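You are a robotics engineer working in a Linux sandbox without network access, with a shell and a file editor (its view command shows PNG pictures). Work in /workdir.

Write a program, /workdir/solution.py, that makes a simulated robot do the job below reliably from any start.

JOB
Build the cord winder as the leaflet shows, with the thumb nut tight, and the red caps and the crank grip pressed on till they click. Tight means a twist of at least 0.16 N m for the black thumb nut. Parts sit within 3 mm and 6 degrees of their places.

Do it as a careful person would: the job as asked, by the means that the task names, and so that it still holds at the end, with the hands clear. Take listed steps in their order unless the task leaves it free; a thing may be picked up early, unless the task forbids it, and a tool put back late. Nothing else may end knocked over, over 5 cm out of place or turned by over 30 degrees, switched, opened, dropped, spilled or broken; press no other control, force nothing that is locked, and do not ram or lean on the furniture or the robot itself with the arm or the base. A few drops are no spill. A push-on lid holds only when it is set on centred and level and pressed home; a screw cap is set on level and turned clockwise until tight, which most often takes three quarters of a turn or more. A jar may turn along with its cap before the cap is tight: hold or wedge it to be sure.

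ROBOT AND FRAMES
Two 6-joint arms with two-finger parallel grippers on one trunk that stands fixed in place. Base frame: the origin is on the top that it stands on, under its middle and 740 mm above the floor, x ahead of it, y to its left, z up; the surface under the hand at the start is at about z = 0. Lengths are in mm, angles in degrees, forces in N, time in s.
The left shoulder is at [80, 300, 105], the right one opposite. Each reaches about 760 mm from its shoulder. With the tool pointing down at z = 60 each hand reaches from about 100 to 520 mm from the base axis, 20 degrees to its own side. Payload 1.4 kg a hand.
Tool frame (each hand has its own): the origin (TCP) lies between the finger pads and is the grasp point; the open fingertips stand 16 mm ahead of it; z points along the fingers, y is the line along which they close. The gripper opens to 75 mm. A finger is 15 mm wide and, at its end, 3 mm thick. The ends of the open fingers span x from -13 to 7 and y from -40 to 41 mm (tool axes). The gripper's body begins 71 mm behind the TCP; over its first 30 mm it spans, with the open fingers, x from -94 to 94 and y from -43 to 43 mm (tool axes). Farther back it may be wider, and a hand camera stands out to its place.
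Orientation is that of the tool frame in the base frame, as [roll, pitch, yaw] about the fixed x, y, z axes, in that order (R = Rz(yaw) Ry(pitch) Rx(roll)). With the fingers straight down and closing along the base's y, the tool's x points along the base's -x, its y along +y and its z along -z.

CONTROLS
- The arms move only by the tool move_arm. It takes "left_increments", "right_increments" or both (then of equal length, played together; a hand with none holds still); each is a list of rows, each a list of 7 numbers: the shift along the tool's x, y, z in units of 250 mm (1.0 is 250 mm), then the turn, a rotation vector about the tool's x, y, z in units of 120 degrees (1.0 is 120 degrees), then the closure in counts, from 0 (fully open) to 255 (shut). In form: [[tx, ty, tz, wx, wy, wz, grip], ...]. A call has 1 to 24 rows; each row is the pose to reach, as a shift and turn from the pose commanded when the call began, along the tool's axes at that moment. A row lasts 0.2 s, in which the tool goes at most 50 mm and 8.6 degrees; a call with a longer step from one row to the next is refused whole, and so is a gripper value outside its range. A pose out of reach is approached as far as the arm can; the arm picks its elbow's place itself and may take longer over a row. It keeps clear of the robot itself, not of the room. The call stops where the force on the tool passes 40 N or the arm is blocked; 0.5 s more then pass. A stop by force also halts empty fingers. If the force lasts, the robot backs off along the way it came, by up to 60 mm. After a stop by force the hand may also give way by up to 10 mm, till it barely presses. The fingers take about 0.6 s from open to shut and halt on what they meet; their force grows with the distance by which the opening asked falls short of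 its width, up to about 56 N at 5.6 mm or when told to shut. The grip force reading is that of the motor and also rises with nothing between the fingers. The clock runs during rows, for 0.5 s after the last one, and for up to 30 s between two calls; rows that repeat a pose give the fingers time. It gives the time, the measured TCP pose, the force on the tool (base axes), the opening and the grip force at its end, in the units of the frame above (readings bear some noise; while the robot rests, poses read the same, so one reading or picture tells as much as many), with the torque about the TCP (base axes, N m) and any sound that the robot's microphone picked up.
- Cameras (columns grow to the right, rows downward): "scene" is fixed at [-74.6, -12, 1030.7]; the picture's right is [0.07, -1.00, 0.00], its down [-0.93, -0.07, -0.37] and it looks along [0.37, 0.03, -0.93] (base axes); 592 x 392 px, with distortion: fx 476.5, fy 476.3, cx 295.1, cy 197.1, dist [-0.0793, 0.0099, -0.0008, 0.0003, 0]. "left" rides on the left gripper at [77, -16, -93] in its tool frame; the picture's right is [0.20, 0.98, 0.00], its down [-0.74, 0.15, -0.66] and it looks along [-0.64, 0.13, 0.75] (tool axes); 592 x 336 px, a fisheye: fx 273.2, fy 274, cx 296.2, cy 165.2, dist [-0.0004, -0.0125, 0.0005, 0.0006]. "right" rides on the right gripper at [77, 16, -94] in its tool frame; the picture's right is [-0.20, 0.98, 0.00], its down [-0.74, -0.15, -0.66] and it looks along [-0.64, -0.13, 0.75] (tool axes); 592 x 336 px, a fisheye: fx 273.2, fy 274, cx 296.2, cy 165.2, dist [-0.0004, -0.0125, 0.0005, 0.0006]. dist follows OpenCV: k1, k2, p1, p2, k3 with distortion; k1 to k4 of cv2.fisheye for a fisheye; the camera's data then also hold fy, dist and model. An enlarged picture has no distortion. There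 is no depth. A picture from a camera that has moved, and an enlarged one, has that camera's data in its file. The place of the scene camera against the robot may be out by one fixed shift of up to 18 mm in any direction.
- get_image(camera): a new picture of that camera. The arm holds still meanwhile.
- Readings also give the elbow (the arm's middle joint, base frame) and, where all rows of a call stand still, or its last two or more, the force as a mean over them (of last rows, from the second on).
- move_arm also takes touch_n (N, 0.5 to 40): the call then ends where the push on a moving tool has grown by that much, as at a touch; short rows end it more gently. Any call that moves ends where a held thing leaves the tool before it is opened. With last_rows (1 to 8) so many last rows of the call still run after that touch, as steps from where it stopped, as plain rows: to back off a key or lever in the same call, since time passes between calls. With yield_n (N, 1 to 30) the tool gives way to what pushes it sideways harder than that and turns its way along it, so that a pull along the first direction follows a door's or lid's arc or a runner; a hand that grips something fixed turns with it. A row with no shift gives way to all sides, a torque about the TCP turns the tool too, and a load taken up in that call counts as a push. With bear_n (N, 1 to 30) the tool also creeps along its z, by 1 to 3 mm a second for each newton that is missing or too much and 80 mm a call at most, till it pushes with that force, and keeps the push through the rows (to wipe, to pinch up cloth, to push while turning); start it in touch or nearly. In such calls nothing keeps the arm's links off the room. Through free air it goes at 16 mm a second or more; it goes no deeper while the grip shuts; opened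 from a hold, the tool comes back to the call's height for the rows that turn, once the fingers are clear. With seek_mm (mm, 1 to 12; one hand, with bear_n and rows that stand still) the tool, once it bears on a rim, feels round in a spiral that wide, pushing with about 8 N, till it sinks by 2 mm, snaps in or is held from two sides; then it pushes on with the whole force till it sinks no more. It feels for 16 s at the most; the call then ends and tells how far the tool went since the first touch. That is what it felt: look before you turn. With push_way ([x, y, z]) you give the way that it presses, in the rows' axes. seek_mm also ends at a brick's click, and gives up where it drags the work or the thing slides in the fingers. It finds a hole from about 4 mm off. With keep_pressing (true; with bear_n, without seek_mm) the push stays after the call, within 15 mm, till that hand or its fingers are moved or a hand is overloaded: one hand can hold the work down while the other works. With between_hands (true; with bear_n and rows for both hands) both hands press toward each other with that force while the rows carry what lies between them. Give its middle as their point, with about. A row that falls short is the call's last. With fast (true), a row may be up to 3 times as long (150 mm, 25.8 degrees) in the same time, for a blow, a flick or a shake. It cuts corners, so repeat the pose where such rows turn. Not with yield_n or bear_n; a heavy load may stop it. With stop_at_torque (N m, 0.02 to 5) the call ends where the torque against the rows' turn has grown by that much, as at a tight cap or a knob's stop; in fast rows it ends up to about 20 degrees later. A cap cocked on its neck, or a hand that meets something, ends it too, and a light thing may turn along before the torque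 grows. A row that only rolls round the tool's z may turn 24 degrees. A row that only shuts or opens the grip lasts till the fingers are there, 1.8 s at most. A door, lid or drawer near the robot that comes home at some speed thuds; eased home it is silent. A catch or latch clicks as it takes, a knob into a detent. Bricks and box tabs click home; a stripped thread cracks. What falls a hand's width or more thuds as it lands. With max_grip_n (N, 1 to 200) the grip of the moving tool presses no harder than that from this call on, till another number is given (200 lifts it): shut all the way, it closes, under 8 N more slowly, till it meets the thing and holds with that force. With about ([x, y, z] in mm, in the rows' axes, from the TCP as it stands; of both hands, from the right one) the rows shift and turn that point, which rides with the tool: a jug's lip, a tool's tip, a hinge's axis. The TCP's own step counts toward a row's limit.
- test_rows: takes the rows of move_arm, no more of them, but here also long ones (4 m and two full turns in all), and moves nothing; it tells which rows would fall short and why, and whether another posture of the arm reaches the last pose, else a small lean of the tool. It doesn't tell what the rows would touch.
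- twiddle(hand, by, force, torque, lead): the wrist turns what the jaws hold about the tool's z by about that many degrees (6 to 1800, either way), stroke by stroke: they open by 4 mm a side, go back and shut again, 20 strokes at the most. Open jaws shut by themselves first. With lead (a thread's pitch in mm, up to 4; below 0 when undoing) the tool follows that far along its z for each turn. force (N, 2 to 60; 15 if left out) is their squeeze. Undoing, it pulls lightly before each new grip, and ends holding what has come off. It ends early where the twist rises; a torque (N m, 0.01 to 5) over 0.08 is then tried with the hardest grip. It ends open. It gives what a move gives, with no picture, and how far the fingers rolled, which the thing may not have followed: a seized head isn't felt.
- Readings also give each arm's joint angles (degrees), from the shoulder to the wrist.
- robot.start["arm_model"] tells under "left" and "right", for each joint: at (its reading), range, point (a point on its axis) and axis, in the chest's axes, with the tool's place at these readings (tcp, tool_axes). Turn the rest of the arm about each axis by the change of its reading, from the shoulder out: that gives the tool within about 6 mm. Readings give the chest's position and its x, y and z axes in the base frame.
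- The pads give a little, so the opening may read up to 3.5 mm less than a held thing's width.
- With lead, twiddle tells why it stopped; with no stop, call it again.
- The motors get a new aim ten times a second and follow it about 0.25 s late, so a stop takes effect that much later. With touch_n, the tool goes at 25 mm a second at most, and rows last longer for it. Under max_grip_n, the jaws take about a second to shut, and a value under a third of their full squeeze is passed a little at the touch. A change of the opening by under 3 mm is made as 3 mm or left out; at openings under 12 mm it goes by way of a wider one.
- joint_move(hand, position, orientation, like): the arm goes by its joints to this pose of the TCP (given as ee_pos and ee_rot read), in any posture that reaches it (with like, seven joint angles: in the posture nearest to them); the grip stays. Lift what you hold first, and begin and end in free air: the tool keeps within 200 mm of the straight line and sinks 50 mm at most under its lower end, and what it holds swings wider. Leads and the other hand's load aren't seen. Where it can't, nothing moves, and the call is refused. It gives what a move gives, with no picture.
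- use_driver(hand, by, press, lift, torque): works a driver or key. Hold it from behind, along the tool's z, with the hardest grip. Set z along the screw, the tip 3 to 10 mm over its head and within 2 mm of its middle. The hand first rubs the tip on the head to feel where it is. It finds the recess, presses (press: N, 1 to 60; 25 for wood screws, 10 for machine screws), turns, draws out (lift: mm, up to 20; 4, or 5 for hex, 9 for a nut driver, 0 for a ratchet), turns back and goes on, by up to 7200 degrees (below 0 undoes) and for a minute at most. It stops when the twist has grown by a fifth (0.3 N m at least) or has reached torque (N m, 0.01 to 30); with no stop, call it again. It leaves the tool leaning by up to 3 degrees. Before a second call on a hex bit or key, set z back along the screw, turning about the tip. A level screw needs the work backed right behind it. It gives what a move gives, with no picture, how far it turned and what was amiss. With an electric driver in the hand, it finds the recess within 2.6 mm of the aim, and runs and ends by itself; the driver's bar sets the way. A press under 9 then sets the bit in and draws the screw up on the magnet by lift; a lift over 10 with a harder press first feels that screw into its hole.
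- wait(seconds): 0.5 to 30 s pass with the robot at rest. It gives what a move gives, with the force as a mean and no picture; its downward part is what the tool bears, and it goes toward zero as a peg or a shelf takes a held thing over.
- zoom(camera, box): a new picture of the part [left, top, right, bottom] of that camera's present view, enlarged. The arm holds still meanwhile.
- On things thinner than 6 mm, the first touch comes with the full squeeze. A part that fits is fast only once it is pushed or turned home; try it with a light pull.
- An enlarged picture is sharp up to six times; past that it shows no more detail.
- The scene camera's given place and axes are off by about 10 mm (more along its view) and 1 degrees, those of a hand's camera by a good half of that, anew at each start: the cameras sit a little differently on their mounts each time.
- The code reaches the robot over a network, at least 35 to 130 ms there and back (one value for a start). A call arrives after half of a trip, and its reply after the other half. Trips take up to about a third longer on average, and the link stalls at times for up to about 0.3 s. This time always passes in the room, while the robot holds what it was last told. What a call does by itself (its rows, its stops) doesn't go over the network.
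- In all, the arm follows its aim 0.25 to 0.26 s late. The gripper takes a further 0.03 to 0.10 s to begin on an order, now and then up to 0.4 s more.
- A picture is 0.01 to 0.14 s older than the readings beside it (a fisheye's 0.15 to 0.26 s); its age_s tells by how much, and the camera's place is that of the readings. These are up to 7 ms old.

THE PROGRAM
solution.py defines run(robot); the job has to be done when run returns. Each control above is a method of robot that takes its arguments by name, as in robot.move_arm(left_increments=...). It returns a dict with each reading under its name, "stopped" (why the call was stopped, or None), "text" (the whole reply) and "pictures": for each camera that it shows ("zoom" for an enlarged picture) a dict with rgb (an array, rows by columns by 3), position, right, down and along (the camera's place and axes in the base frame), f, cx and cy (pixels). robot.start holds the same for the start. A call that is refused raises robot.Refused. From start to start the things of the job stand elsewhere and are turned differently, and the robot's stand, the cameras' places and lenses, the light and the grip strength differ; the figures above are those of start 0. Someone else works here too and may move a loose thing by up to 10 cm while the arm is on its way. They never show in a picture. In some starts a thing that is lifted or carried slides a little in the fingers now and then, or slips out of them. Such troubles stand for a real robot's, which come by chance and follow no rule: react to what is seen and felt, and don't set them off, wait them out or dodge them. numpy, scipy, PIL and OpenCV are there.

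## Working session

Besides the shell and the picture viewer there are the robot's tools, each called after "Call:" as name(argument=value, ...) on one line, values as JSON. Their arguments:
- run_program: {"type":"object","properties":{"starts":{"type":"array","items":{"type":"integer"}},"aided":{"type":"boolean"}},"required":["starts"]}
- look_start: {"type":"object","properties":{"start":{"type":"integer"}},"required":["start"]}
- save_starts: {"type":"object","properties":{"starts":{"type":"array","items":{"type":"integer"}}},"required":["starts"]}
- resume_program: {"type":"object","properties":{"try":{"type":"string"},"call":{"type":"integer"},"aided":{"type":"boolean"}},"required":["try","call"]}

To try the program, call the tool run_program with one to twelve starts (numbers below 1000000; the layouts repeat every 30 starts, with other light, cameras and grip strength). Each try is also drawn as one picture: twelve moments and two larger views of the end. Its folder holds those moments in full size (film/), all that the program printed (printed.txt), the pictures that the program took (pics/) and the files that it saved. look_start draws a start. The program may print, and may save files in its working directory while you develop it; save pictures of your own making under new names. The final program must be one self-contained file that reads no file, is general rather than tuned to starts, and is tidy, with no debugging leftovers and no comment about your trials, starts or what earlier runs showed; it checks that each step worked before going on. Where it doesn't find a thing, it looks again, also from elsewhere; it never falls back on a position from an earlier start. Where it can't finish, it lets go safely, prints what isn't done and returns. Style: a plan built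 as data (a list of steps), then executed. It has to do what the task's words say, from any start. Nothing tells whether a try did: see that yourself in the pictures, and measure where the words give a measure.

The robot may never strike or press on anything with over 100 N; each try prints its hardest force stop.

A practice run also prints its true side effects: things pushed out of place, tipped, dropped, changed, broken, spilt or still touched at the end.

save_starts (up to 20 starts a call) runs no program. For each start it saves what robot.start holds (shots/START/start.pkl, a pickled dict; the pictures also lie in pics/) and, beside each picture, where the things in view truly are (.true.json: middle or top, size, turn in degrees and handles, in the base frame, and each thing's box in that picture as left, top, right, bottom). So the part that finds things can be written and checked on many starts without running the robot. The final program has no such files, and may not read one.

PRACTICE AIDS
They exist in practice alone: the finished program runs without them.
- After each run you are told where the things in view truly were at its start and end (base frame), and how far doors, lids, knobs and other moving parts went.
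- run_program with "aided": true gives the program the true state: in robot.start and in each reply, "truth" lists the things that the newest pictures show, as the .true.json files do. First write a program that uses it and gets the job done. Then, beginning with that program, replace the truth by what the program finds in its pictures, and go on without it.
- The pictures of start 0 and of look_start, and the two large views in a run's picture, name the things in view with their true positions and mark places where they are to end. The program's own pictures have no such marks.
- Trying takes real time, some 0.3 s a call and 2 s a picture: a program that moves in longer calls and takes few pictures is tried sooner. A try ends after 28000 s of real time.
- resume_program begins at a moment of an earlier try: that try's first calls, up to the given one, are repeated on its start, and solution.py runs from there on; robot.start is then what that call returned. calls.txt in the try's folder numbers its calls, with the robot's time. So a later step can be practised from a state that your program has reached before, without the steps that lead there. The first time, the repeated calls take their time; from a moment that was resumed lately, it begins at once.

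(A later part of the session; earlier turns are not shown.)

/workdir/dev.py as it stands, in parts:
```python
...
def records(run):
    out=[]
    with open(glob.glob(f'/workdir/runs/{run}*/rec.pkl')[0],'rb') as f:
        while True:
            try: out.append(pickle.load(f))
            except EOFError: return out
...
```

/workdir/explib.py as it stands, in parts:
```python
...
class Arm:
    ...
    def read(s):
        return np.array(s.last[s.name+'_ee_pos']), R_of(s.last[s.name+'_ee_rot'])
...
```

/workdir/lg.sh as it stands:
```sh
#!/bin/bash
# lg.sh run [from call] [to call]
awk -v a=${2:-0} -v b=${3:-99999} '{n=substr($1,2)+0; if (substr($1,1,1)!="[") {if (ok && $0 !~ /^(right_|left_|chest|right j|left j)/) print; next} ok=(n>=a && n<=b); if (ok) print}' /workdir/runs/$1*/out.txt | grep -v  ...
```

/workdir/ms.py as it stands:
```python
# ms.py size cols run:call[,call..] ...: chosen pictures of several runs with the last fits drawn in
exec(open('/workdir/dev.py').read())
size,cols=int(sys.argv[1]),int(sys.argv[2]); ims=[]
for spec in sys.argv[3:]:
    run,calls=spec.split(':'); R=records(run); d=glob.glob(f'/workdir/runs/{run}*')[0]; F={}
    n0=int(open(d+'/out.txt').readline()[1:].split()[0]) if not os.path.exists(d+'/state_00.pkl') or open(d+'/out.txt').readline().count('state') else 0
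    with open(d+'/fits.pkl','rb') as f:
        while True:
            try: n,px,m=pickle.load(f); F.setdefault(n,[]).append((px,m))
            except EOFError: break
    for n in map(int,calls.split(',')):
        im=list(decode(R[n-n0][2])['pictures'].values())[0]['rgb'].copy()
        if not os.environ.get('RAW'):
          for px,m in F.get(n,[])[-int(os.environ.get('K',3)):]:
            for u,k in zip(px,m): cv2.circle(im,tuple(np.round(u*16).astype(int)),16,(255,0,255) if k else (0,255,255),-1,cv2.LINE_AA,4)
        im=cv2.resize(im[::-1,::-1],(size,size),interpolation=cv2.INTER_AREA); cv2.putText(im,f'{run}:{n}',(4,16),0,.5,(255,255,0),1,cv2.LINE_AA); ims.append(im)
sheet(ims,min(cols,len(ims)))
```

```bash
cd /workdir && cp -r src old/src_v5; cat runs/029_start47/out.txt | cut -c1-160; grep zoom runs/029_start47/calls.txt | awk '{printf "%s ",$1}'; echo; grep -h "camera\|plate q" runs/02[79]_*/out.txt | awk '/camera/{printf "%s ", $NF} END{print ""}'; for r in runs/02[79]_*; do grep "plate q" $r/out.txt | awk 'NR%2==0' | sed 's/.*\[\(.*\)\]/\1/' | tr '\n' '|'; echo; done
```

```text
[5 4] camera left q 0.81
[10 8] camera right q 0.85
[25 25] plate q [0.81 0.84 0.87 0.81 0.73 0.81 0.76]
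[25 25] plate q [0.81 0.84 0.87 0.8  0.74 0.8  0.75]
[34 34] left [331.39 -61.13  -0.37  -0.02   0.53   0.05   0.49   0.36   2.55   0.82  -0.1    0.63  -0.14   0.1   -0.02   0.27  -0.98]
[49 51] plate q [0.49 0.41 0.43 0.47 0.53 0.5  0.47]
[49 51] real time 43.55245852470398
3 5 8 10 13 15 17 19 21 23 25 27 29 31 33 37 39 41 43 45 47 49 
0.82 0.84 0.84 0.82 0.81 0.84 0.83 0.83 0.84 0.82 0.84 0.82 0.83 0.84 0.83 0.80 0.88 0.84 0.84 0.84 0.86 0.84 0.84 0.81 0.84 0.84 0.84 0.82 0.82 0.83 0.81 0.85 0.82 0.85 0.83 0.88 0.83 0.83 
0.77 0.62 0.87 0.87 0.81 0.8  0.84|0.79 0.83 0.75 0.85 0.79 0.81 0.8 |
0.64 0.72 0.85 0.76 0.74 0.76 0.72|0.77 0.82 0.71 0.89 0.83 0.85 0.79|
0.77 0.85 0.87 0.82 0.85 0.78 0.8 |0.74 0.8  0.79 0.83 0.77 0.82 0.78|
0.8  0.86 0.89 0.84 0.83 0.79 0.8 |0.73 0.81 0.77 0.81 0.74 0.83 0.78|
0.77 0.78 0.9  0.83 0.78 0.75 0.81|0.8  0.85 0.79 0.85 0.79 0.84 0.81|
0.77 0.86 0.87 0.83 0.8  0.79 0.76|0.7  0.77 0.78 0.81 0.72 0.82 0.69|
0.69 0.67 0.85 0.72 0.7  0.77 0.72|0.72 0.8  0.75 0.83 0.7  0.85 0.74|
0.78 0.84 0.89 0.88 0.8  0.81 0.82|0.82 0.78 0.67 0.84 0.78 0.79 0.78|
0.73 0.54 0.89 0.87 0.83 0.83 0.83|0.74 0.81 0.76 0.84 0.75 0.79 0.78|
0.72 0.81 0.87 0.82 0.79 0.76 0.81|0.79 0.81 0.77 0.88 0.79 0.8  0.83|
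0.81 0.54 0.88 0.86 0.83 0.82 0.81|0.81 0.84 0.82 0.88 0.81 0.77 0.81|
0.7  0.76 0.85 0.8  0.74 0.75 0.74|0.84 0.84 0.8  0.88 0.78 0.81 0.81|
0.85 0.85 0.86 0.81 0.78 0.77 0.81|0.69 0.82 0.81 0.83 0.75 0.83 0.78|
0.72 0.81 0.86 0.79 0.77 0.77 0.78|0.74 0.82 0.78 0.83 0.73 0.85 0.77|
0.74 0.86 0.9  0.85 0.79 0.77 0.83|0.79 0.78 0.78 0.83 0.77 0.84 0.78|
0.81 0.84 0.87 0.8  0.74 0.8  0.75|
0.79 0.54 0.89 0.82 0.85 0.78 0.81|0.73 0.85 0.82 0.86 0.76 0.83 0.79|
0.77 0.82 0.89 0.85 0.82 0.77 0.78|0.8  0.76 0.78 0.85 0.75 0.83 0.79|
0.83 0.84 0.88 0.88 0.8  0.79 0.84|0.82 0.75 0.73 0.85 0.8  0.85 0.76|
```

```bash
cd /workdir && ls && ls runs | tail -20 && wc -l src/*.py && cat build.sh && cat src/e_table.py
```

```text
__pycache__
ba.py
bench.py
bench2.py
build.sh
dev.py
dims.py
exp_run.py
explib.py
fing1.py
fingdef.py
harness.py
jl.py
kin.py
lg.sh
mont.py
ms.py
old
pics
plot.py
runs
shots
show.py
solution.py
src
start0
t1.py
t10.py
t11.py
t12.py
t13.py
t14.py
t15.py
t16.py
t17.py
t18.py
t19.py
t2.py
t20.py
t21.py
t22.py
t3.py
t4.py
t5.py
t6.py
t7.py
t8.py
t9.py
tmp
vis0.py
x1.py
x2.py
x3.py
x4.py
x5.py
027_start10
027_start11
027_start12
027_start13
027_start14
027_start15
027_start16
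027_start17
027_start18
027_start19
028_start44
029_start40
029_start41
029_start42
029_start43
029_start45
029_start47
029_start48
029_start49
029_start64
  231 src/a_geom.py
   87 src/b_shapes.py
  302 src/c_vision.py
  233 src/d_arm.py
  259 src/e_table.py
  186 src/f_survey.py
  116 src/g_grasp.py
  600 src/h_work.py
 2014 total
#!/bin/bash
# [STOP=n] [FROM=runs/x/state_NN.pkl] build.sh [extra files...]: library + extras + harness
cd /workdir && cat src/*.py "$@" harness.py > solution.py
echo "_STOP = ${STOP:-99}" >> solution.py
if [ -n "$FROM" ]; then echo "_STATE = '$(base64 -w0 $FROM)'" >> solution.py; python3 -c "import pickle;print('resume at call',pickle.load(open('$FROM','rb'))['n'])"; else echo "_STATE = None" >> solution.py; fi
python3 -m py_compile solution.py


# ------------------------------------------------------------------ what is on the table

class Part(Body):
    """A part of the kit; steps holds the steps of the plan that have been done with it."""

    def __init__(self, kind, pose):
        super().__init__(kind.solids, pose)
        self.kind, self.steps, self.merit = kind, [], 1.0

    @property
    def fitted(self):
        return bool(self.steps)

    @property
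    def middle(self):
        return carry(self.pose, (0, 0, self.kind.height / 2))


def about_shaft(degrees):
    return motion([0, 0, 0, 0, 0, math.radians(degrees)], np.r_[SHAFT, 0])


class Table:
    """The things that are known to be there."""

    def __init__(self):
        self.plate, self.leaflet, self.parts, self.hints = None, None, [], []

    def lose(self, part):
        """Forgets a part, but not where it was."""
        self.parts.remove(part)
        self.hints.append(part.pose[:3, 3])

    def missing(self):
        counts = [(kind, kind.count - sum(part.kind is kind for part in self.parts)) for kind in KINDS]
        return [(kind, count) for kind, count in counts if count > 0]

    def bodies(self, but=()):
        return [body for body in (self.plate, self.leaflet, *self.parts) if body and body not in but]

    def loose(self, kind):
        return [part for part in self.parts if part.kind is kind and not part.fitted]

    def fitted(self, kind):
        return [part for part in self.parts if part.kind is kind and part.fitted]

    def reel(self):
        """The fitted parts that turn together on the shaft."""
        return [part for kind in (ORANGE, PEG, YELLOW, GRIP) for part in self.fitted(kind)]

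    def turn_reel(self, degrees):
        for part in self.reel():
            part.pose = about_shaft(degrees) @ part.pose

    def cloud(self, but=()):
        return np.vstack([np.empty((0, 3))] + [body.cloud() for body in self.bodies(but)])


# ------------------------------------------------------------------ finding a way

TRAVEL_FLOOR, TRAVEL_ROOM = 68.0, 14.0


def hand_bodies(arm, tool, opening):
    return fingers(tool, opening) + fingers(tool, opening, WEBS) + [Body(arm.solids, tool)]


def clearance(arm, q, opening, cloud, load=None):
    """How near the hand at these joint angles, with a load (in the tool's frame), comes to the cloud."""
    tool = arm.tool_at(q)
    bodies = hand_bodies(arm, tool, opening) + ([load.moved(tool)] if load else [])
    bodies.append(Body([WRIST_MOTOR], arm.stand @ links(arm.side, q + arm.offsets)[3]))
    cloud = cloud[np.abs(cloud[:, :2] - tool[:2, 3]).max(1) < 230]
    room = FAR
    for body in bodies:
        lowest = min(carry(body.pose, solid.points)[:, 2].min() for solid in body.solids)
        points = carry(inverse(body.pose), cloud[cloud[:, 2] > lowest - FAR])
        room = min(room, *(solid.distance(points) for solid in body.solids))
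    return room


def lowest_point(arm, q, opening, load=None):
    tool = arm.tool_at(q)
    return min(body.corners()[:, 2].min()
               for body in hand_bodies(arm, tool, opening) + ([load.moved(tool)] if load else []))


def leaning_out(arm, tool):
    """Joint angles for the tool, leaned outward as far as the wrist's range makes it necessary."""
    bearing = math.radians(arm.bearing_to(tool[:3, 3]))
    axis = np.array([math.sin(bearing), -math.cos(bearing), 0])
    for extra in np.radians(np.arange(0, 50, 2)):
        q = arm.joints_for(motion(np.r_[0, 0, 0, axis * extra], tool[:3, 3]) @ tool)
        if joint_room(q) > 0:
            return q
    return None


def route(arm, goal, cloud):
    """Joint waypoints to the goal that keep clear of things: up, over and down, as low as will do."""
    start, end = arm.joints, arm.joints_for(goal)
    if joint_room(end) < -2:
        raise Trouble(f"the {arm.name} arm can't reach there")
    ends = [arm.tool, goal]
    rooms = [clearance(arm, q, arm.opening, cloud, arm.load) for q in (start, end)]
    rooms = [min(TRAVEL_ROOM, room - 3) if room > 0 else -FAR for room in rooms]

    def rise(tool, height):
        return [leaning_out(arm, shift(z=z - tool[2, 3]) @ tool)
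                for z in np.linspace(tool[2, 3], height, int(max(height - tool[2, 3], 0) / 20 + 1.9))[1:]]

    def shortfall(q, wanted):
        return wanted - clearance(arm, q, arm.opening, cloud, arm.load)

    best = None
    for height in np.arange(min(tool[2, 3] for tool in ends), 290, 20):
        up, down = rise(ends[0], height), rise(ends[1], height)
        if any(q is None for q in up + down):
            break
        first, last = ([start] + up)[-1], ([end] + down)[-1]
        over = [first] + arm.between(first, last, 15.0)
        faults = [shortfall(q, rooms[0]) for q in up] + [shortfall(q, rooms[1]) for q in down]
        for q in over:
            way = [np.linalg.norm(arm.tool_at(q)[:2, 3] - tool[:2, 3]) for tool in ends]
            wanted = min(TRAVEL_ROOM, *(max(room, 3) + 0.2 * far for room, far in zip(rooms, way)))
            faults.append(shortfall(q, wanted) + FAR * (shortfall(q, 0) > 0))
            if min(way) > 25:
                faults.append(TRAVEL_FLOOR - lowest_point(arm, q, arm.opening, arm.load))
        if best is None or max(faults) < best[0]:
            best = max(faults), up + ([end] + down)[::-1]
        if best[0] <= 0:
            break
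    if best is None or best[0] > TRAVEL_ROOM - 5:
        raise Trouble(f"there is no free way for the {arm.name} arm")
    return best[1]


def travel(arm, table, goal):
    arm.set_calibration(arm.calibration)
    arm.follow(route(arm, goal, table.cloud()), pace=22.0 if arm.load else 38.0)


def lookout(arm, point, swing, tilt, height):
    """A pose within reach, as near to the wanted one as can be, with the point in view below the fingertips."""
    changes = [(more, up) for more in range(-45, 31, 3) for up in range(-60, 31, 10) if height + up >= 120]
    for more, up in sorted(changes, key=lambda change: abs(change[0]) + abs(change[1]) / 2):
        tool = hand_pose((0, 0, height + up), arm.bearing_to(np.array(point)) + swing, tilt + more)
        camera = (tool @ arm.mount)[:3, 3]
        sight = tool[:3, :3] @ unit(np.array([-0.42, arm.side * 0.1, 1]))
        tool = shift(*(np.array(point) - camera - sight * (point[2] - camera[2]) / sight[2])) @ tool
        if sight[2] < -0.3 and joint_room(arm.joints_for(tool)) > 1 and arm.reach_to(tool[:3, 3]) > 165:
            return tool
    raise Trouble(f"the {arm.name} arm can't get a view of that place")


# ------------------------------------------------------------------ calibrating an arm on the plate

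WIDE_BOX = (128, 0, 464, 336)
# Where to look for the plate (robot's frame, for the left arm), and the views of it that fix the
# arm's calibration: (swing, tilt, height).
PLATE_GUESSES = [(330, -30, 15), (330, 120, 15), (330, -170, 15), (220, 0, 15)]
PLATE_VIEWS = [(0, 22, 185), (-35, 25, 185), (35, 25, 185), (0, 42, 175), (15, 30, 235), (-15, 12, 175)]


def spot_plate(view):
    """The plate's rough pose in a view that shows most of it, else None."""
    seen = view.cover(view.hand, 6) == 0
    evidence = (seen * (view.colour("plate") * (1 - view.colour("green")) - 0.4)).astype(np.float32)
    cells = np.stack(np.meshgrid(np.arange(-100, 101) * 4.0, np.arange(-100, 101) * 4.0, [18.0]), -1)[:, :, 0]
    best = (0.25, None)
    for yaw in range(-90, 90, 4):
        frame = shift(300) @ spin(2, yaw)
        pixels = view.project(carry(frame, cells))
        score = cv2.blur(sample(evidence, pixels) * view.shows(pixels), (33, 65), borderType=cv2.BORDER_CONSTANT)
        if score.max() > best[0]:
            row, column = np.unravel_index(score.argmax(), score.shape)
            best = score.max(), frame @ shift(*cells[row, column, :2])
    return best[1]


def fit_plate(view, pose, spread, colour_windows):
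    fit = Fit([(view, [Body(PLATE, pose)], view.hand)], pose[:3, 3], spread, colour_windows)
    return fit, fit.move @ pose


def solve_arm(arm, sights):
    """Calibrates the arm so that the cameras' poses agree with the sights of the plate.

    A sight holds joint angles, the camera's pose as seen from the plate and that pose's weight.
    """
    def misfit(values):
        arm.set_calibration(values)
        errors = [weight @ step_of(arm.tool_at(q) @ arm.mount @ inverse(camera), camera[:3, 3])
                  for q, camera, weight in sights]
        return np.r_[np.ravel(errors), (values - usual) / CALIBRATION_SPREAD]

    usual = np.r_[arm.calibration[:2], 0, arm.calibration[3], np.zeros(13)]
    arm.set_calibration(least_squares(misfit, arm.calibration, loss="soft_l1", max_nfev=30).x)


def sight_of(q, view, fit, pose):
    """What a fit of the plate tells about the camera that took the view."""
    lever = np.eye(6)
    lever[:3, 3:] = np.cross(view.camera[:3, 3] - pose[:3, 3], np.eye(3))
    lever = np.kron(np.eye(2), pose[:3, :3].T) @ lever
    doubt = lever @ np.linalg.inv(fit.information / 20 + 1e-6 * np.eye(6)) @ lever.T
    doubt += np.diag(np.r_[[0.8] * 3, np.radians([0.15] * 3)] ** 2)
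    return q, inverse(pose) @ view.camera, np.linalg.inv(np.linalg.cholesky(doubt))


def find_plate(arm):
    """Ties the arm's frame to the plate with one view."""
    for x, y, z in PLATE_GUESSES:
        travel(arm, Table(), lookout(arm, (x, y * arm.side, z), 0, 35, 195))
        view = arm.view(WIDE_BOX)
        pose = spot_plate(view)
        if pose is None:
            continue
        fits = [fit_plate(view, pose @ spin(2, turn), [25, 25, 20, 5, 5, 6], (40, 30, 22, 15, 10, 7, 5))
                for turn in (0, 180)]
        fit, pose = max(fits, key=lambda pair: pair[0].quality)
        if fit.quality > 0.45:
            sight = sight_of(arm.joints, view, fit, pose)
            arm.set_calibration(np.r_[pose[:2, 3], 0, heading(pose[:2, 0]), np.zeros(13)])
            solve_arm(arm, [sight])
            return [(arm.joints, view)], [sight]
    raise Trouble(f"the {arm.name} camera doesn't find the base plate")


def retaken(arm, q, view):
    """The view with its camera and hand where the arm's present calibration puts them."""
    move = arm.tool_at(q) @ arm.mount @ inverse(view.camera)
    view.camera, view.hand = move @ view.camera, [body.moved(move) for body in view.hand]
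    return view


def calibrate_arm(arm, table):
    """Finds where the arm stands from the plate and how far its joints are off; gives the views."""
    shots, sights = find_plate(arm)
    table.plate = Body(PLATE, np.eye(4))
    for swing, tilt, height in PLATE_VIEWS:
        travel(arm, table, lookout(arm, (0, 0, 20), swing * arm.side, tilt, height))
        view = arm.view_of(table.plate.corners(), 20)
        shots.append((arm.joints, view))
        fit, pose = fit_plate(view, np.eye(4), [10, 10, 10, 2, 2, 2], (30, 20, 14, 9, 6))
        if fit.quality > 0.45:
            sights.append(sight_of(arm.joints, view, fit, pose))
            solve_arm(arm, sights)
    for _ in range(2):
        fits = [(q, view, *fit_plate(retaken(arm, q, view), np.eye(4), [1, 1, 1, 0.2, 0.2, 0.2], (6,)))
                for q, view in shots]
        sights = [sight_of(*entry) for entry in fits if entry[2].quality > 0.5]
        dbg('plate q', np.array([entry[2].quality for entry in fits]))
        if len(sights) < 4:
            raise Trouble(f"the {arm.name} arm's views of the plate don't agree")
        solve_arm(arm, sights)
    return [retaken(arm, q, view) for q, view in shots]
```

```bash
cd /workdir && cat src/f_survey.py && cat t21.py t22.py; ./lg.sh 029_start47 | head -80
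```

```text
# ------------------------------------------------------------------ finding the leaflet and the parts

def find_leaflet(views, table):
    """The leaflet, from the places where its white margin is brighter than what lies around it."""
    half = LEAFLET_WIDTH / 2
    edge = np.array([(0, y, 0) for y in np.linspace(4 - half, half - 4, 14)]
                    + [(0, side * half, z) for side in (1, -1) for z in range(8, 80, 12)])
    outward = np.where(edge[:, 2:] > 0, np.sign(edge) * [0, 1, 0], -UP)
    probes = carry(LEAFLET_LEAN, edge + outward * np.array([-4, 5, 16])[:, None, None])
    covers = [view.cover(view.hand + [table.plate], 3) for view in views]

    def best_of(xs, ys, yaw):
        places = np.array([(x, y, 0) for x in xs for y in ys])
        points = carry(spin(2, yaw), probes) + places[:, None, None]
        total, seen = 0.0, 1.0
        for view, cover in zip(views, covers):
            pixels = view.project(points)
            level = np.log(sample(view.image[..., 1], pixels) + 4)
            weight = ((sample(cover, pixels) == 0) & view.shows(pixels)).all(1)
            total += weight * np.clip((level[:, 0] - level[:, 1:].max(1)) / 0.15, -0.3, 1)
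            seen += weight
        scores = (total / seen).mean(1)
        return scores.max(), *places[scores.argmax(), :2], yaw

    _, x, y, yaw = max(best_of(range(160, 340, 6), range(-220, 221, 8), yaw) for yaw in range(-9, 10, 3))
    score, x, y, yaw = max(best_of(x + np.arange(-8, 9, 2), y + np.arange(-12, 13, 3), yaw + more)
                           for more in range(-2, 3))
    dbg('leaflet', score, x, y, yaw)
    return Body(LEAFLET, shift(x, y) @ spin(2, yaw)) if score > 0.25 else None


def turned_to_marks(view, kind, pose, others):
    """The pose of a disc, turned about its axis so that studs, holes and pin lie where its face has blots."""
    face = view.cover([Body(kind.solids[:1], pose @ np.diag([0.95, 0.95, 1, 1]))]) > view.cover(others, 3)
    if not face.any():
        return pose
    shade = np.log(view.image[..., 0] + 4)
    blots = np.maximum(1 - view.colour(kind.colour), ramp(np.median(shade[face]) - shade, 0.35, 0.7))
    blots = cv2.GaussianBlur(np.where(face, blots, 0.15).astype(np.float32), (0, 0), 0.8 * view.scale(pose[:3, 3]))
    points = np.array([0.7 * corner + 0.3 * mark.centre for mark in kind.marks
                       for corner in mark.points[::len(mark.points) // 12]])
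    points[:, 2] = np.maximum(points[:, 2], DISC_TOP)
    turns = np.arange(-180, 180)
    pixels = view.project(np.array([carry(pose @ spin(2, turn), points) for turn in turns]))
    scores = np.where(view.shows(pixels), sample(blots, pixels), 0.15).mean(1) - 0.03 * (np.abs(turns) > 20)
    return pose @ spin(2, turns[scores.argmax()])


def likeness(view, part, others):
    """How fully the part's colour fills its place in the view without spilling over its outline."""
    own, band = view.cover([part]), max(2, round(3 * view.scale(part.middle)))
    free = view.cover(others, 2) == 0
    inside, outside = free & (own > 0), free & (view.cover([part], band) > view.cover([part], 1))
    colour = view.colour(part.kind.colour)
    return colour[inside].sum() / (inside.sum() + 20) - colour[outside].sum() / (outside.sum() + 20)


def fit_resting(view, part, others, reach):
    """The part where it rests according to the view, within reach of where it was thought to be."""
    others = view.near(part, others + view.hand, reach)
    pose = search(view, [part], others, part.middle, reach, True) @ part.pose
    part = Part(part.kind, turned_to_marks(view, part.kind, pose, others) if part.kind.marks else pose)
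    turn = 0.01 if lean(part.pose) < 45 and not part.kind.marks else 3
    scale = view.scale(part.middle)
    fit = Fit([(view, [part], others)], part.middle, [5, 5, 1, 0.01, 0.01, turn],
              narrowing(scale * max(3, part.kind.radius / 9)) + [4], narrowing(1.2 * scale) + [4, 3, 2.5])
    part = Part(part.kind, fit.move @ part.pose)
    part.merit = fit.quality * likeness(view, part, others)
    return part


TABLE_CELLS = np.stack(np.meshgrid(np.arange(-210.0, 330, 3), np.arange(-450.0, 540, 3), [0.0]), -1)[:, :, 0]
FAIR_MERIT = 0.22


def find_parts(views, kind, known, count):
    """Up to count parts of the kind that the views show beside the known bodies."""
    cells = TABLE_CELLS + UP * kind.solids[0].centre[2]
    pixels = [view.project(cells) for view in views]
    weights = [view.shows(at) * view.scale(cells) for view, at in zip(views, pixels)]
    colours = [sample(view.colour(kind.colour), at) for view, at in zip(views, pixels)]

    def mask(bodies):
        for view, at, weight in zip(views, pixels, weights):
            weight *= 1 - sample(view.cover(bodies or view.hand, 4), at)

    mask(None)
    mask(known)
    found, untried, size = [], np.ones(cells.shape[:2]), int(kind.radius / 2)
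    for _ in range(count + 7):
        votes = sum(weight * colour for weight, colour in zip(weights, colours)) / (sum(weights) + 0.8)
        votes = (cv2.blur(votes, (size, size)) - cv2.blur(votes, (3 * size, 3 * size))) * untried
        cell = np.unravel_index(votes.argmax(), votes.shape)
        if votes[cell] < 0.12 or len(found) == count:
            break
        guess = Part(kind, shift(*cells[cell][:2]))
        best = sorted(views, key=lambda view: -view.clarity(guess, known + found))[:3]
        part = max((fit_resting(view, guess, known + found, 25) for view in best), key=lambda part: part.merit)
        dbg(kind.name, round(votes[cell], 2), cells[cell], part.pose[:2, 3], round(part.merit, 2))
        untried *= np.linalg.norm(cells - cells[cell], axis=2) > kind.radius
        if part.merit > FAIR_MERIT:
            found.append(part)
            mask([part])
    for view in views:
        view.maps.clear()
    return found


# Places to look at for loose parts (for the left arm): x, y and the hand's tilt.
LOOKOUTS = [(130, 120, 30), (150, 240, 25), (130, 370, 20), (-70, 320, 5)]
MIRROR_Y = 60.0


def park(arm, table):
    goal = shift(*arm.foot) @ spin(2, 25 * arm.side) @ hand_pose((215, 0, 175), 0, 10)
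    if np.linalg.norm(arm.tool[:3, 3] - goal[:3, 3]) > 25:
        travel(arm, table, goal)


def make_room(arms, table, arm):
    for other in arms:
        if other is not arm:
            park(other, table)


def lookouts(arm):
    return [(np.array([x, y if arm.side > 0 else MIRROR_Y - y, 0]), tilt) for x, y, tilt in LOOKOUTS]


def look_around(arm, table):
    views = []
    for point, tilt in lookouts(arm):
        travel(arm, table, lookout(arm, point, 0, tilt, 180))
        views.append(arm.view(WIDE_BOX))
    park(arm, table)
    return views


def find_missing(arms, table):
    """Looks for the parts whose place isn't known: where they were last, then all over the table."""
    looks = [(min(arms, key=lambda arm: arm.reach_to(point)), point, swing, 25)
             for swing in (0, 35, -35) for point in table.hints]
    near_first = sorted(arms, key=lambda arm: sum(arm.reach_to(point) for point in table.hints))
    looks += [(arm, point, swing, tilt) for swing in (0, 30) for arm in near_first for point, tilt in lookouts(arm)]
    views = []
    for arm, point, swing, tilt in looks:
        if not table.missing():
            table.hints = []
            return
        try:
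            make_room(arms, table, arm)
            travel(arm, table, lookout(arm, point, swing, tilt, 180))
        except Trouble:
            continue
        arm.set_opening(0)
        views = views[-2:] + [arm.view(WIDE_BOX)]
        for kind, count in table.missing():
            table.parts += find_parts(views, kind, table.bodies(), count)


# Poses (for the left arm) in which a camera is calibrated on the fingers: the place, the bearing and the tilt.
FINGER_POSES = [((300, 380, 150), 25, 8), ((240, 420, 170), 45, 5), ((330, 300, 190), 0, 15)]


def calibrate_camera(arm, table):
    for (x, y, z), bearing, tilt in FINGER_POSES:
        travel(arm, table, hand_pose((x, y * arm.side, z), bearing * arm.side, tilt))
        if arm.calibrate_camera():
            return
    raise Trouble(f"the {arm.name} camera doesn't show the fingers where they should be")


def survey(arms, table):
    views = []
    for arm in arms:
        calibrate_camera(arm, table)
    for arm in arms:
        arm.set_opening(0)
        views += calibrate_arm(arm, table) + look_around(arm, table)
        dbg(arm.name, arm.calibration)
    table.leaflet = find_leaflet(views, table)
    for kind in KINDS:
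        table.parts += find_parts(views, kind, table.bodies(), kind.count)
    find_missing(arms, table)
exec(open('/workdir/dev.py').read())
import resource
def dbg(*a): pass
print('base',resource.getrusage(0).ru_maxrss/1e3)
robot=Replay('028_start44'); robot.rec=robot.rec[:70]; print('rec',resource.getrusage(0).ru_maxrss/1e3)
arms,table=[Arm(robot,n) for n in SIDES],Table(); t=time.process_time()
try: survey(arms,table)
except End: pass
print('survey',resource.getrusage(0).ru_maxrss/1e3,time.process_time()-t,len(table.parts))
exec(open('/workdir/dev.py').read())
import resource
def dbg(*a): print(int(resource.getrusage(0).ru_maxrss/1e3),*a[:5*(a[0]=="leaflet")],end='; ')
robot=Replay('028_start44'); robot.rec=robot.rec[:70]
arms,table=[Arm(robot,n) for n in SIDES],Table()
survey(arms,table)
[5 4] camera left q 0.81
[10 8] camera right q 0.85
[25 25] plate q [0.81 0.84 0.87 0.81 0.73 0.81 0.76]
[25 25] plate q [0.81 0.84 0.87 0.8  0.74 0.8  0.75]
[34 34] left [331.39 -61.13  -0.37  -0.02   0.53   0.05   0.49   0.36   2.55   0.82  -0.1    0.63  -0.14   0.1   -0.02   0.27  -0.98]
[49 51] plate q [0.49 0.41 0.43 0.47 0.53 0.5  0.47]
[49 51] real time 43.55245852470398
```

```bash
cd /workdir && K=1 python3 ms.py 450 4 029_start47:8,10,37,39,41,43,45,47,49 && echo ok; cat dev.py; cat runs/029_start47/calls.txt | head -60
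```

```text
import glob,pickle,json,sys,time,os
for _f in sorted(glob.glob('/workdir/src/*.py')): exec(compile(open(_f).read(),_f,'exec'))
from PIL import Image
np.set_printoptions(precision=2,suppress=True,linewidth=200)
def draw(v,o=None,m=None,size=None):
    im=np.clip(v.image,0,255).astype(np.uint8).copy()
    if o is not None:
        for k,u in enumerate(o.pixels): cv2.circle(im,tuple(np.round(u*16).astype(int)),14,(255,0,255) if m is None or m[k] else (0,255,255),-1,cv2.LINE_AA,4)
    im=im[::-1,::-1].copy()
    return im if size is None else cv2.resize(im,(size,size),interpolation=cv2.INTER_AREA)
def drawfit(F,shots,size=None):
    out=[];k=0
    for (v,_,_),o in zip(shots,F.outlines): out.append(draw(v,o,F.matched[k:k+len(o.pixels)],size)); k+=len(o.pixels)
    return out
def sheet(ims,cols=4,path='/workdir/tmp/a.png'):
    ims=list(ims)
    while len(ims)%cols: ims.append(ims[0]*0)
    Image.fromarray(np.vstack([np.hstack(ims[k:k+cols]) for k in range(0,len(ims),cols)])).save(path)
class Fake:
    def __init__(s,start): s.start=pickle.load(open(f'/workdir/shots/{start}/start.pkl','rb')); s.queue=[]
    def move_arm(s,**k): return s.queue[0]['read']
    def zoom(s,**k): return {'pictures':{'zoom':s.queue.pop(0)['pic']}}
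def records(run):
    out=[]
    with open(glob.glob(f'/workdir/runs/{run}*/rec.pkl')[0],'rb') as f:
        while True:
            try: out.append(pickle.load(f))
            except EOFError: return out
def decode(r):
    r=dict(r)
    if r.get('pictures'): r['pictures']={k:{**p,'rgb':cv2.imdecode(np.frombuffer(p['rgb'],np.uint8),1) if isinstance(p['rgb'],bytes) else p['rgb']} for k,p in r['pictures'].items()}
    return r
class End(BaseException): pass
class Replay:
    class Refused(Exception): pass
    def __init__(s,run,stop=None): s.rec=records(run); s.start=s.rec[0][2]; s.n=0; s.t=0; s.stop=stop or len(s.rec)-1; s.truth=None
    def __getattr__(s,name):
        def call(**kw):
            if s.n>=s.stop: raise End()
            s.n+=1; nm,k,r=s.rec[s.n]
            if nm!=name: print('replay diverges at',s.n,nm,name); raise End()
            s.t=r.get('t',s.t); return decode(r)
        return call
def dbg(*a): print(*a)
def loadviews(s,D=[]):
    if not D: D.append(pickle.load(open('/workdir/tmp/views.pkl','rb')))
    return [View(pic,cam,fingers(tool,0)+[Body(PALM,tool)],grey) for n,q,pic,cam,tool,grey in D[0][s]['views']]
def _step(move, centre):
    s = step_of(move, centre); return '%s %s' % (s[:3], np.degrees(s[3:]))
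class Dummy:
    def test_rows(s,**k): return {'text':''}
def load_state(path):
    S=pickle.load(open(path,'rb')); arms=[]; table=Table(); robot=Dummy()
    for name,d in zip(SIDES,S['arms']):
        robot.start={**d['reply'],'pictures':{name:{**d['lens'],'rgb':np.full(d['lens']['rgb'],128,np.uint8)}}}
        a=Arm(robot,name); a.__dict__.update({k:v for k,v in d.items() if k!='lens'}); a.set_mount(a.mount); a.set_calibration(a.calibration); arms.append(a)
    table.plate=Body(PLATE,np.eye(4)); table.leaflet=Body(LEAFLET,S['leaflet']) if S['leaflet'] is not None else None
    for k,pose,fitted in S['parts']:
        p=Part(KINDS[k],pose); p.steps=[PLAN[t] for t in fitted] if isinstance(fitted,list) else [PLAN[0]]*fitted; table.parts.append(p)
    return arms,table
def view_at(R,n,arm):
    k=n-1
    while R[k][0]!='move_arm': k-=1
    arm.reply=R[k][2]; tool=arm.tool
    return View(decode(R[n][2])['pictures']['zoom'],tool@arm.mount,fingers(tool,arm.opening)+[Body(PALM,tool)],arm.grey)
1 1.6 s move_arm
2 2.5 s move_arm
3 2.6 s zoom
4 3.8 s move_arm
5 3.8 s zoom
6 5.5 s move_arm
7 6.4 s move_arm
8 6.5 s zoom
9 7.6 s move_arm
10 7.7 s zoom
11 9.1 s move_arm
12 12.1 s move_arm
13 12.2 s zoom
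14 14.3 s move_arm
15 14.3 s zoom
16 16.2 s move_arm
17 16.3 s zoom
18 19.2 s move_arm
19 19.3 s zoom
20 21.4 s move_arm
21 21.4 s zoom
22 22.9 s move_arm
23 22.9 s zoom
24 25.1 s move_arm
25 25.1 s zoom
26 28.0 s move_arm
27 28.0 s zoom
28 29.4 s move_arm
29 29.4 s zoom
30 30.8 s move_arm
31 30.9 s zoom
32 32.5 s move_arm
33 32.5 s zoom
34 34.3 s move_arm
35 35.5 s move_arm
36 38.5 s move_arm
37 38.5 s zoom
38 40.4 s move_arm
39 40.5 s zoom
40 42.3 s move_arm
41 42.4 s zoom
42 45.3 s move_arm
43 45.3 s zoom
44 47.4 s move_arm
45 47.4 s zoom
46 49.0 s move_arm
47 49.0 s zoom
48 51.1 s move_arm
49 51.1 s zoomTraceback (most recent call last):
  File "/workdir/ms.py", line 12, in <module>
    im=list(decode(R[n-n0][2])['pictures'].values())[0]['rgb'].copy()
       ~~~~~~~~~~~~~~~~~~~~~~~~~~~~~~~~~~~~~~~~~~~~~^^^
IndexError: list index out of range
```

```bash
cd /workdir && cat ms.py; cat harness.py; ls -la runs/029_start47 runs/029_start47/pics | head -60; cat runs/029_start47/printed.txt; python3 -c "
exec(open('dev.py').read())
R=records('029_start47'); print(len(R))"
```

```text
# ms.py size cols run:call[,call..] ...: chosen pictures of several runs with the last fits drawn in
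exec(open('/workdir/dev.py').read())
size,cols=int(sys.argv[1]),int(sys.argv[2]); ims=[]
for spec in sys.argv[3:]:
    run,calls=spec.split(':'); R=records(run); d=glob.glob(f'/workdir/runs/{run}*')[0]; F={}
    n0=int(open(d+'/out.txt').readline()[1:].split()[0]) if not os.path.exists(d+'/state_00.pkl') or open(d+'/out.txt').readline().count('state') else 0
    with open(d+'/fits.pkl','rb') as f:
        while True:
            try: n,px,m=pickle.load(f); F.setdefault(n,[]).append((px,m))
            except EOFError: break
    for n in map(int,calls.split(',')):
        im=list(decode(R[n-n0][2])['pictures'].values())[0]['rgb'].copy()
        if not os.environ.get('RAW'):
          for px,m in F.get(n,[])[-int(os.environ.get('K',3)):]:
            for u,k in zip(px,m): cv2.circle(im,tuple(np.round(u*16).astype(int)),16,(255,0,255) if k else (0,255,255),-1,cv2.LINE_AA,4)
        im=cv2.resize(im[::-1,::-1],(size,size),interpolation=cv2.INTER_AREA); cv2.putText(im,f'{run}:{n}',(4,16),0,.5,(255,255,0),1,cv2.LINE_AA); ims.append(im)
sheet(ims,min(cols,len(ims)))

# ---- dev harness
import pickle as _pk, time as _tm, traceback as _tb, sys as _sys, os as _os, base64 as _b64
np.set_printoptions(precision=2, suppress=True, linewidth=200)
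class _Rec:
    def __init__(s, robot):
        s._r = robot; s.start = robot.start; s.Refused = robot.Refused; s.calls = []; s.truth = None; s.t = 0
        s.f = open('rec.pkl', 'wb'); _pk.dump(('start', {}, robot.start), s.f); s.n = 0; s.k = 0
    def __getattr__(s, name):
        def call(**kw):
            r = getattr(s._r, name)(**kw); s.n += 1; s.k = 0; s.t = r.get('t', s.t)
            q = dict(r)
            if q.get('pictures'):
                q['pictures'] = {k: {**p, 'rgb': cv2.imencode('.jpg', p['rgb'], [cv2.IMWRITE_JPEG_QUALITY, 97, cv2.IMWRITE_JPEG_SAMPLING_FACTOR, 0x111111])[1].tobytes()} for k, p in q['pictures'].items()}
            _pk.dump((name, kw, q), s.f); s.f.flush()
            if r.get('truth'): s.truth = r['truth']
            return r
        return call
_out = open('out.txt', 'w'); REC = None; _fits = open('fits.pkl', 'wb')
def dbg(*a):
    print('[%d %.0f]' % (REC.n, REC.t) if REC else '', *a, file=_out, flush=True)
_fit = Fit.__init__
def _fit2(self, shots, *a, **k):
    _fit(self, shots, *a, **k)
    v = shots[0][0]
    _pk.dump((getattr(v, 'n', -1), self.outlines[0].pixels.astype(np.float32), self.matched[:len(self.outlines[0].pixels)]), _fits); _fits.flush()
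Fit.__init__ = _fit2
_view = View.__init__
def _view2(self, *a, **k):
    _view(self, *a, **k); self.n = REC.n
View.__init__ = _view2
def _save(arms, table, index):
    A = [{k: v for k, v in a.__dict__.items() if k in ('aim', 'rest', 'bias', 'grip', 'mount', 'grey', 'calibration', 'reply')} for a in arms]
    for d, a in zip(A, arms):
        d['lens'] = {**a.lens, 'rgb': a.lens['rgb'].shape}; d['reply'] = {k: v for k, v in a.reply.items() if k not in ('pictures', 'truth', 'arm_model')}
    S = dict(n=REC.n, index=index, arms=A, leaflet=table.leaflet.pose if table.leaflet else None, parts=[(KINDS.index(p.kind), p.pose, [PLAN.index(t) for t in p.steps]) for p in table.parts], hints=table.hints)
    _pk.dump(S, open('state_%02d.pkl' % index, 'wb'))
    if index >= _STOP: raise _Stop()
    return 'state %d saved at call %d' % (index, REC.n)
def _load(robot, S):
    arms = []; table = Table()
    for name, d in zip(SIDES, S['arms']):
        robot.start = {**d['reply'], 'pictures': {name: {**d['lens'], 'rgb': np.full(d['lens']['rgb'], 128, np.uint8)}}}
        a = Arm(robot, name); a.__dict__.update({k: v for k, v in d.items() if k != 'lens'}); a.set_mount(a.mount); a.set_calibration(a.calibration); arms.append(a)
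    table.plate = Body(PLATE, np.eye(4)); table.leaflet = Body(LEAFLET, S['leaflet']) if S['leaflet'] is not None else None
    for k, pose, fitted in S['parts']:
        p = Part(KINDS[k], pose); p.steps = [PLAN[t] for t in fitted or []]; table.parts.append(p)
    return arms, table
_events = open('events.pkl', 'wb')
def _event(what, arm, table, view, **more):
    _pk.dump(dict(what=what, n=view.n, arm=arm.name, stand=arm.stand, calibration=arm.calibration, mount=arm.mount, grey=arm.grey, camera=view.camera,
                  load=arm.load and (KINDS.index(arm.load.kind), arm.load.pose, arm.load.merit), leaflet=table.leaflet.pose if table.leaflet else None,
                  parts=[(KINDS.index(p.kind), p.pose, [PLAN.index(t) for t in p.steps]) for p in table.parts], **more), _events); _events.flush()
_held, _fixture = sight_held, sight_fixture
def sight_held(arm, table, view, *a):
    _event('held', arm, table, view); return _held(arm, table, view, *a)
def sight_fixture(arm, table, step, view, reach, *a):
    _event('fixture', arm, table, view, step=PLAN.index(step), reach=reach); return _fixture(arm, table, step, view, reach, *a)
def _step(move, centre):
    s = step_of(move, centre); return '%s %s' % (s[:3], np.degrees(s[3:]))
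class _Stop(BaseException): pass
_run = run; _ST = []
def run(robot):
    global REC
    REC = _Rec(robot); t = _tm.time()
    try:
        if _STATE:
            S = _pk.loads(_b64.b64decode(_STATE)); REC.n = S['n']; arms, table = _load(REC, S)
            if 'experiment' in globals(): experiment(arms, table)
            else: execute(arms, table, (Trouble, robot.Refused, ValueError)); stand_clear(arms, table, Trouble)
        else: _run(REC)
    except _Stop: pass
    except Exception:
        dbg(_tb.format_exc()); print(_tb.format_exc()[-300:])
    dbg('real time', _tm.time() - t)
runs/029_start47:
total 6700
drwxr-xr-x  4 agent agent    4096 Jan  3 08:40 .
drwxr-xr-x 69 agent agent    4096 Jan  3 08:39 ..
-rw-r--r--  1 agent agent     823 Jan  1  1970 calls.txt
-rw-r--r--  1 agent agent       0 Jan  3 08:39 events.pkl
drwxr-xr-x  2 agent agent    4096 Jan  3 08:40 film
-rw-r--r--  1 agent agent 1166890 Jan  1  1970 film.png
-rw-r--r--  1 agent agent  133659 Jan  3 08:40 fits.pkl
-rw-r--r--  1 agent agent     381 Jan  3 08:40 out.txt
drwxr-xr-x  2 agent agent    4096 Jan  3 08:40 pics
-rw-r--r--  1 agent agent      65 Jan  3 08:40 printed.txt
-rw-r--r--  1 agent agent 5425989 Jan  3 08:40 rec.pkl
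-rw-r--r--  1 agent agent  101036 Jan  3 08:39 solution.py

runs/029_start47/pics:
total 12028
drwxr-xr-x 2 agent agent   4096 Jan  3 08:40 .
drwxr-xr-x 4 agent agent   4096 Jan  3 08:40 ..
-rw-r--r-- 1 agent agent    272 Jan  1  1970 000_left.json
-rw-r--r-- 1 agent agent 287776 Jan  1  1970 000_left.png
-rw-r--r-- 1 agent agent    273 Jan  1  1970 000_right.json
-rw-r--r-- 1 agent agent 311133 Jan  1  1970 000_right.png
-rw-r--r-- 1 agent agent    276 Jan  1  1970 000_scene.json
-rw-r--r-- 1 agent agent 253460 Jan  1  1970 000_scene.png
-rw-r--r-- 1 agent agent    194 Jan  1  1970 003_zoom.json
-rw-r--r-- 1 agent agent 480596 Jan  1  1970 003_zoom.png
-rw-r--r-- 1 agent agent    192 Jan  1  1970 005_zoom.json
-rw-r--r-- 1 agent agent 479654 Jan  1  1970 005_zoom.png
-rw-r--r-- 1 agent agent    196 Jan  1  1970 009_zoom.json
-rw-r--r-- 1 agent agent 523777 Jan  1  1970 009_zoom.png
-rw-r--r-- 1 agent agent    194 Jan  1  1970 011_zoom.json
-rw-r--r-- 1 agent agent 527551 Jan  1  1970 011_zoom.png
-rw-r--r-- 1 agent agent    196 Jan  1  1970 015_zoom.json
-rw-r--r-- 1 agent agent 512623 Jan  1  1970 015_zoom.png
-rw-r--r-- 1 agent agent    196 Jan  1  1970 017_zoom.json
-rw-r--r-- 1 agent agent 499481 Jan  1  1970 017_zoom.png
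-rw-r--r-- 1 agent agent    194 Jan  1  1970 019_zoom.json
-rw-r--r-- 1 agent agent 472834 Jan  1  1970 019_zoom.png
-rw-r--r-- 1 agent agent    195 Jan  1  1970 022_zoom.json
-rw-r--r-- 1 agent agent 490160 Jan  1  1970 022_zoom.png
-rw-r--r-- 1 agent agent    194 Jan  1  1970 024_zoom.json
-rw-r--r-- 1 agent agent 502538 Jan  1  1970 024_zoom.png
-rw-r--r-- 1 agent agent    196 Jan  1  1970 026_zoom.json
-rw-r--r-- 1 agent agent 498016 Jan  1  1970 026_zoom.png
-rw-r--r-- 1 agent agent    196 Jan  1  1970 029_zoom.json
-rw-r--r-- 1 agent agent 492583 Jan  1  1970 029_zoom.png
-rw-r--r-- 1 agent agent    197 Jan  1  1970 031_zoom.json
-rw-r--r-- 1 agent agent 500184 Jan  1  1970 031_zoom.png
-rw-r--r-- 1 agent agent    193 Jan  1  1970 033_zoom.json
-rw-r--r-- 1 agent agent 486279 Jan  1  1970 033_zoom.png
-rw-r--r-- 1 agent agent    194 Jan  1  1970 036_zoom.json
-rw-r--r-- 1 agent agent 494346 Jan  1  1970 036_zoom.png
-rw-r--r-- 1 agent agent    197 Jan  1  1970 038_zoom.json
-rw-r--r-- 1 agent agent 488529 Jan  1  1970 038_zoom.png
-rw-r--r-- 1 agent agent    195 Jan  1  1970 043_zoom.json
-rw-r--r-- 1 agent agent 564303 Jan  1  1970 043_zoom.png
-rw-r--r-- 1 agent agent    193 Jan  1  1970 045_zoom.json
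-rw-r--r-- 1 agent agent 542935 Jan  1  1970 045_zoom.png
-rw-r--r-- 1 agent agent    194 Jan  1  1970 047_zoom.json
Nothing is built: the right arm's views of the plate don't agree
50
```

```bash
cd /workdir && sed -i "s/if not os.path.exists(d+'\/state_00.pkl') or open(d+'\/out.txt').readline().count('state') else 0/if open(d+'\/out.txt').readline().count('state') and not os.path.exists(d+'\/state_00.pkl') else 0/" ms.py && K=1 python3 ms.py 450 4 029_start47:10,37,39,41,43,45,47,49 && echo ok
```

```text
ok
```

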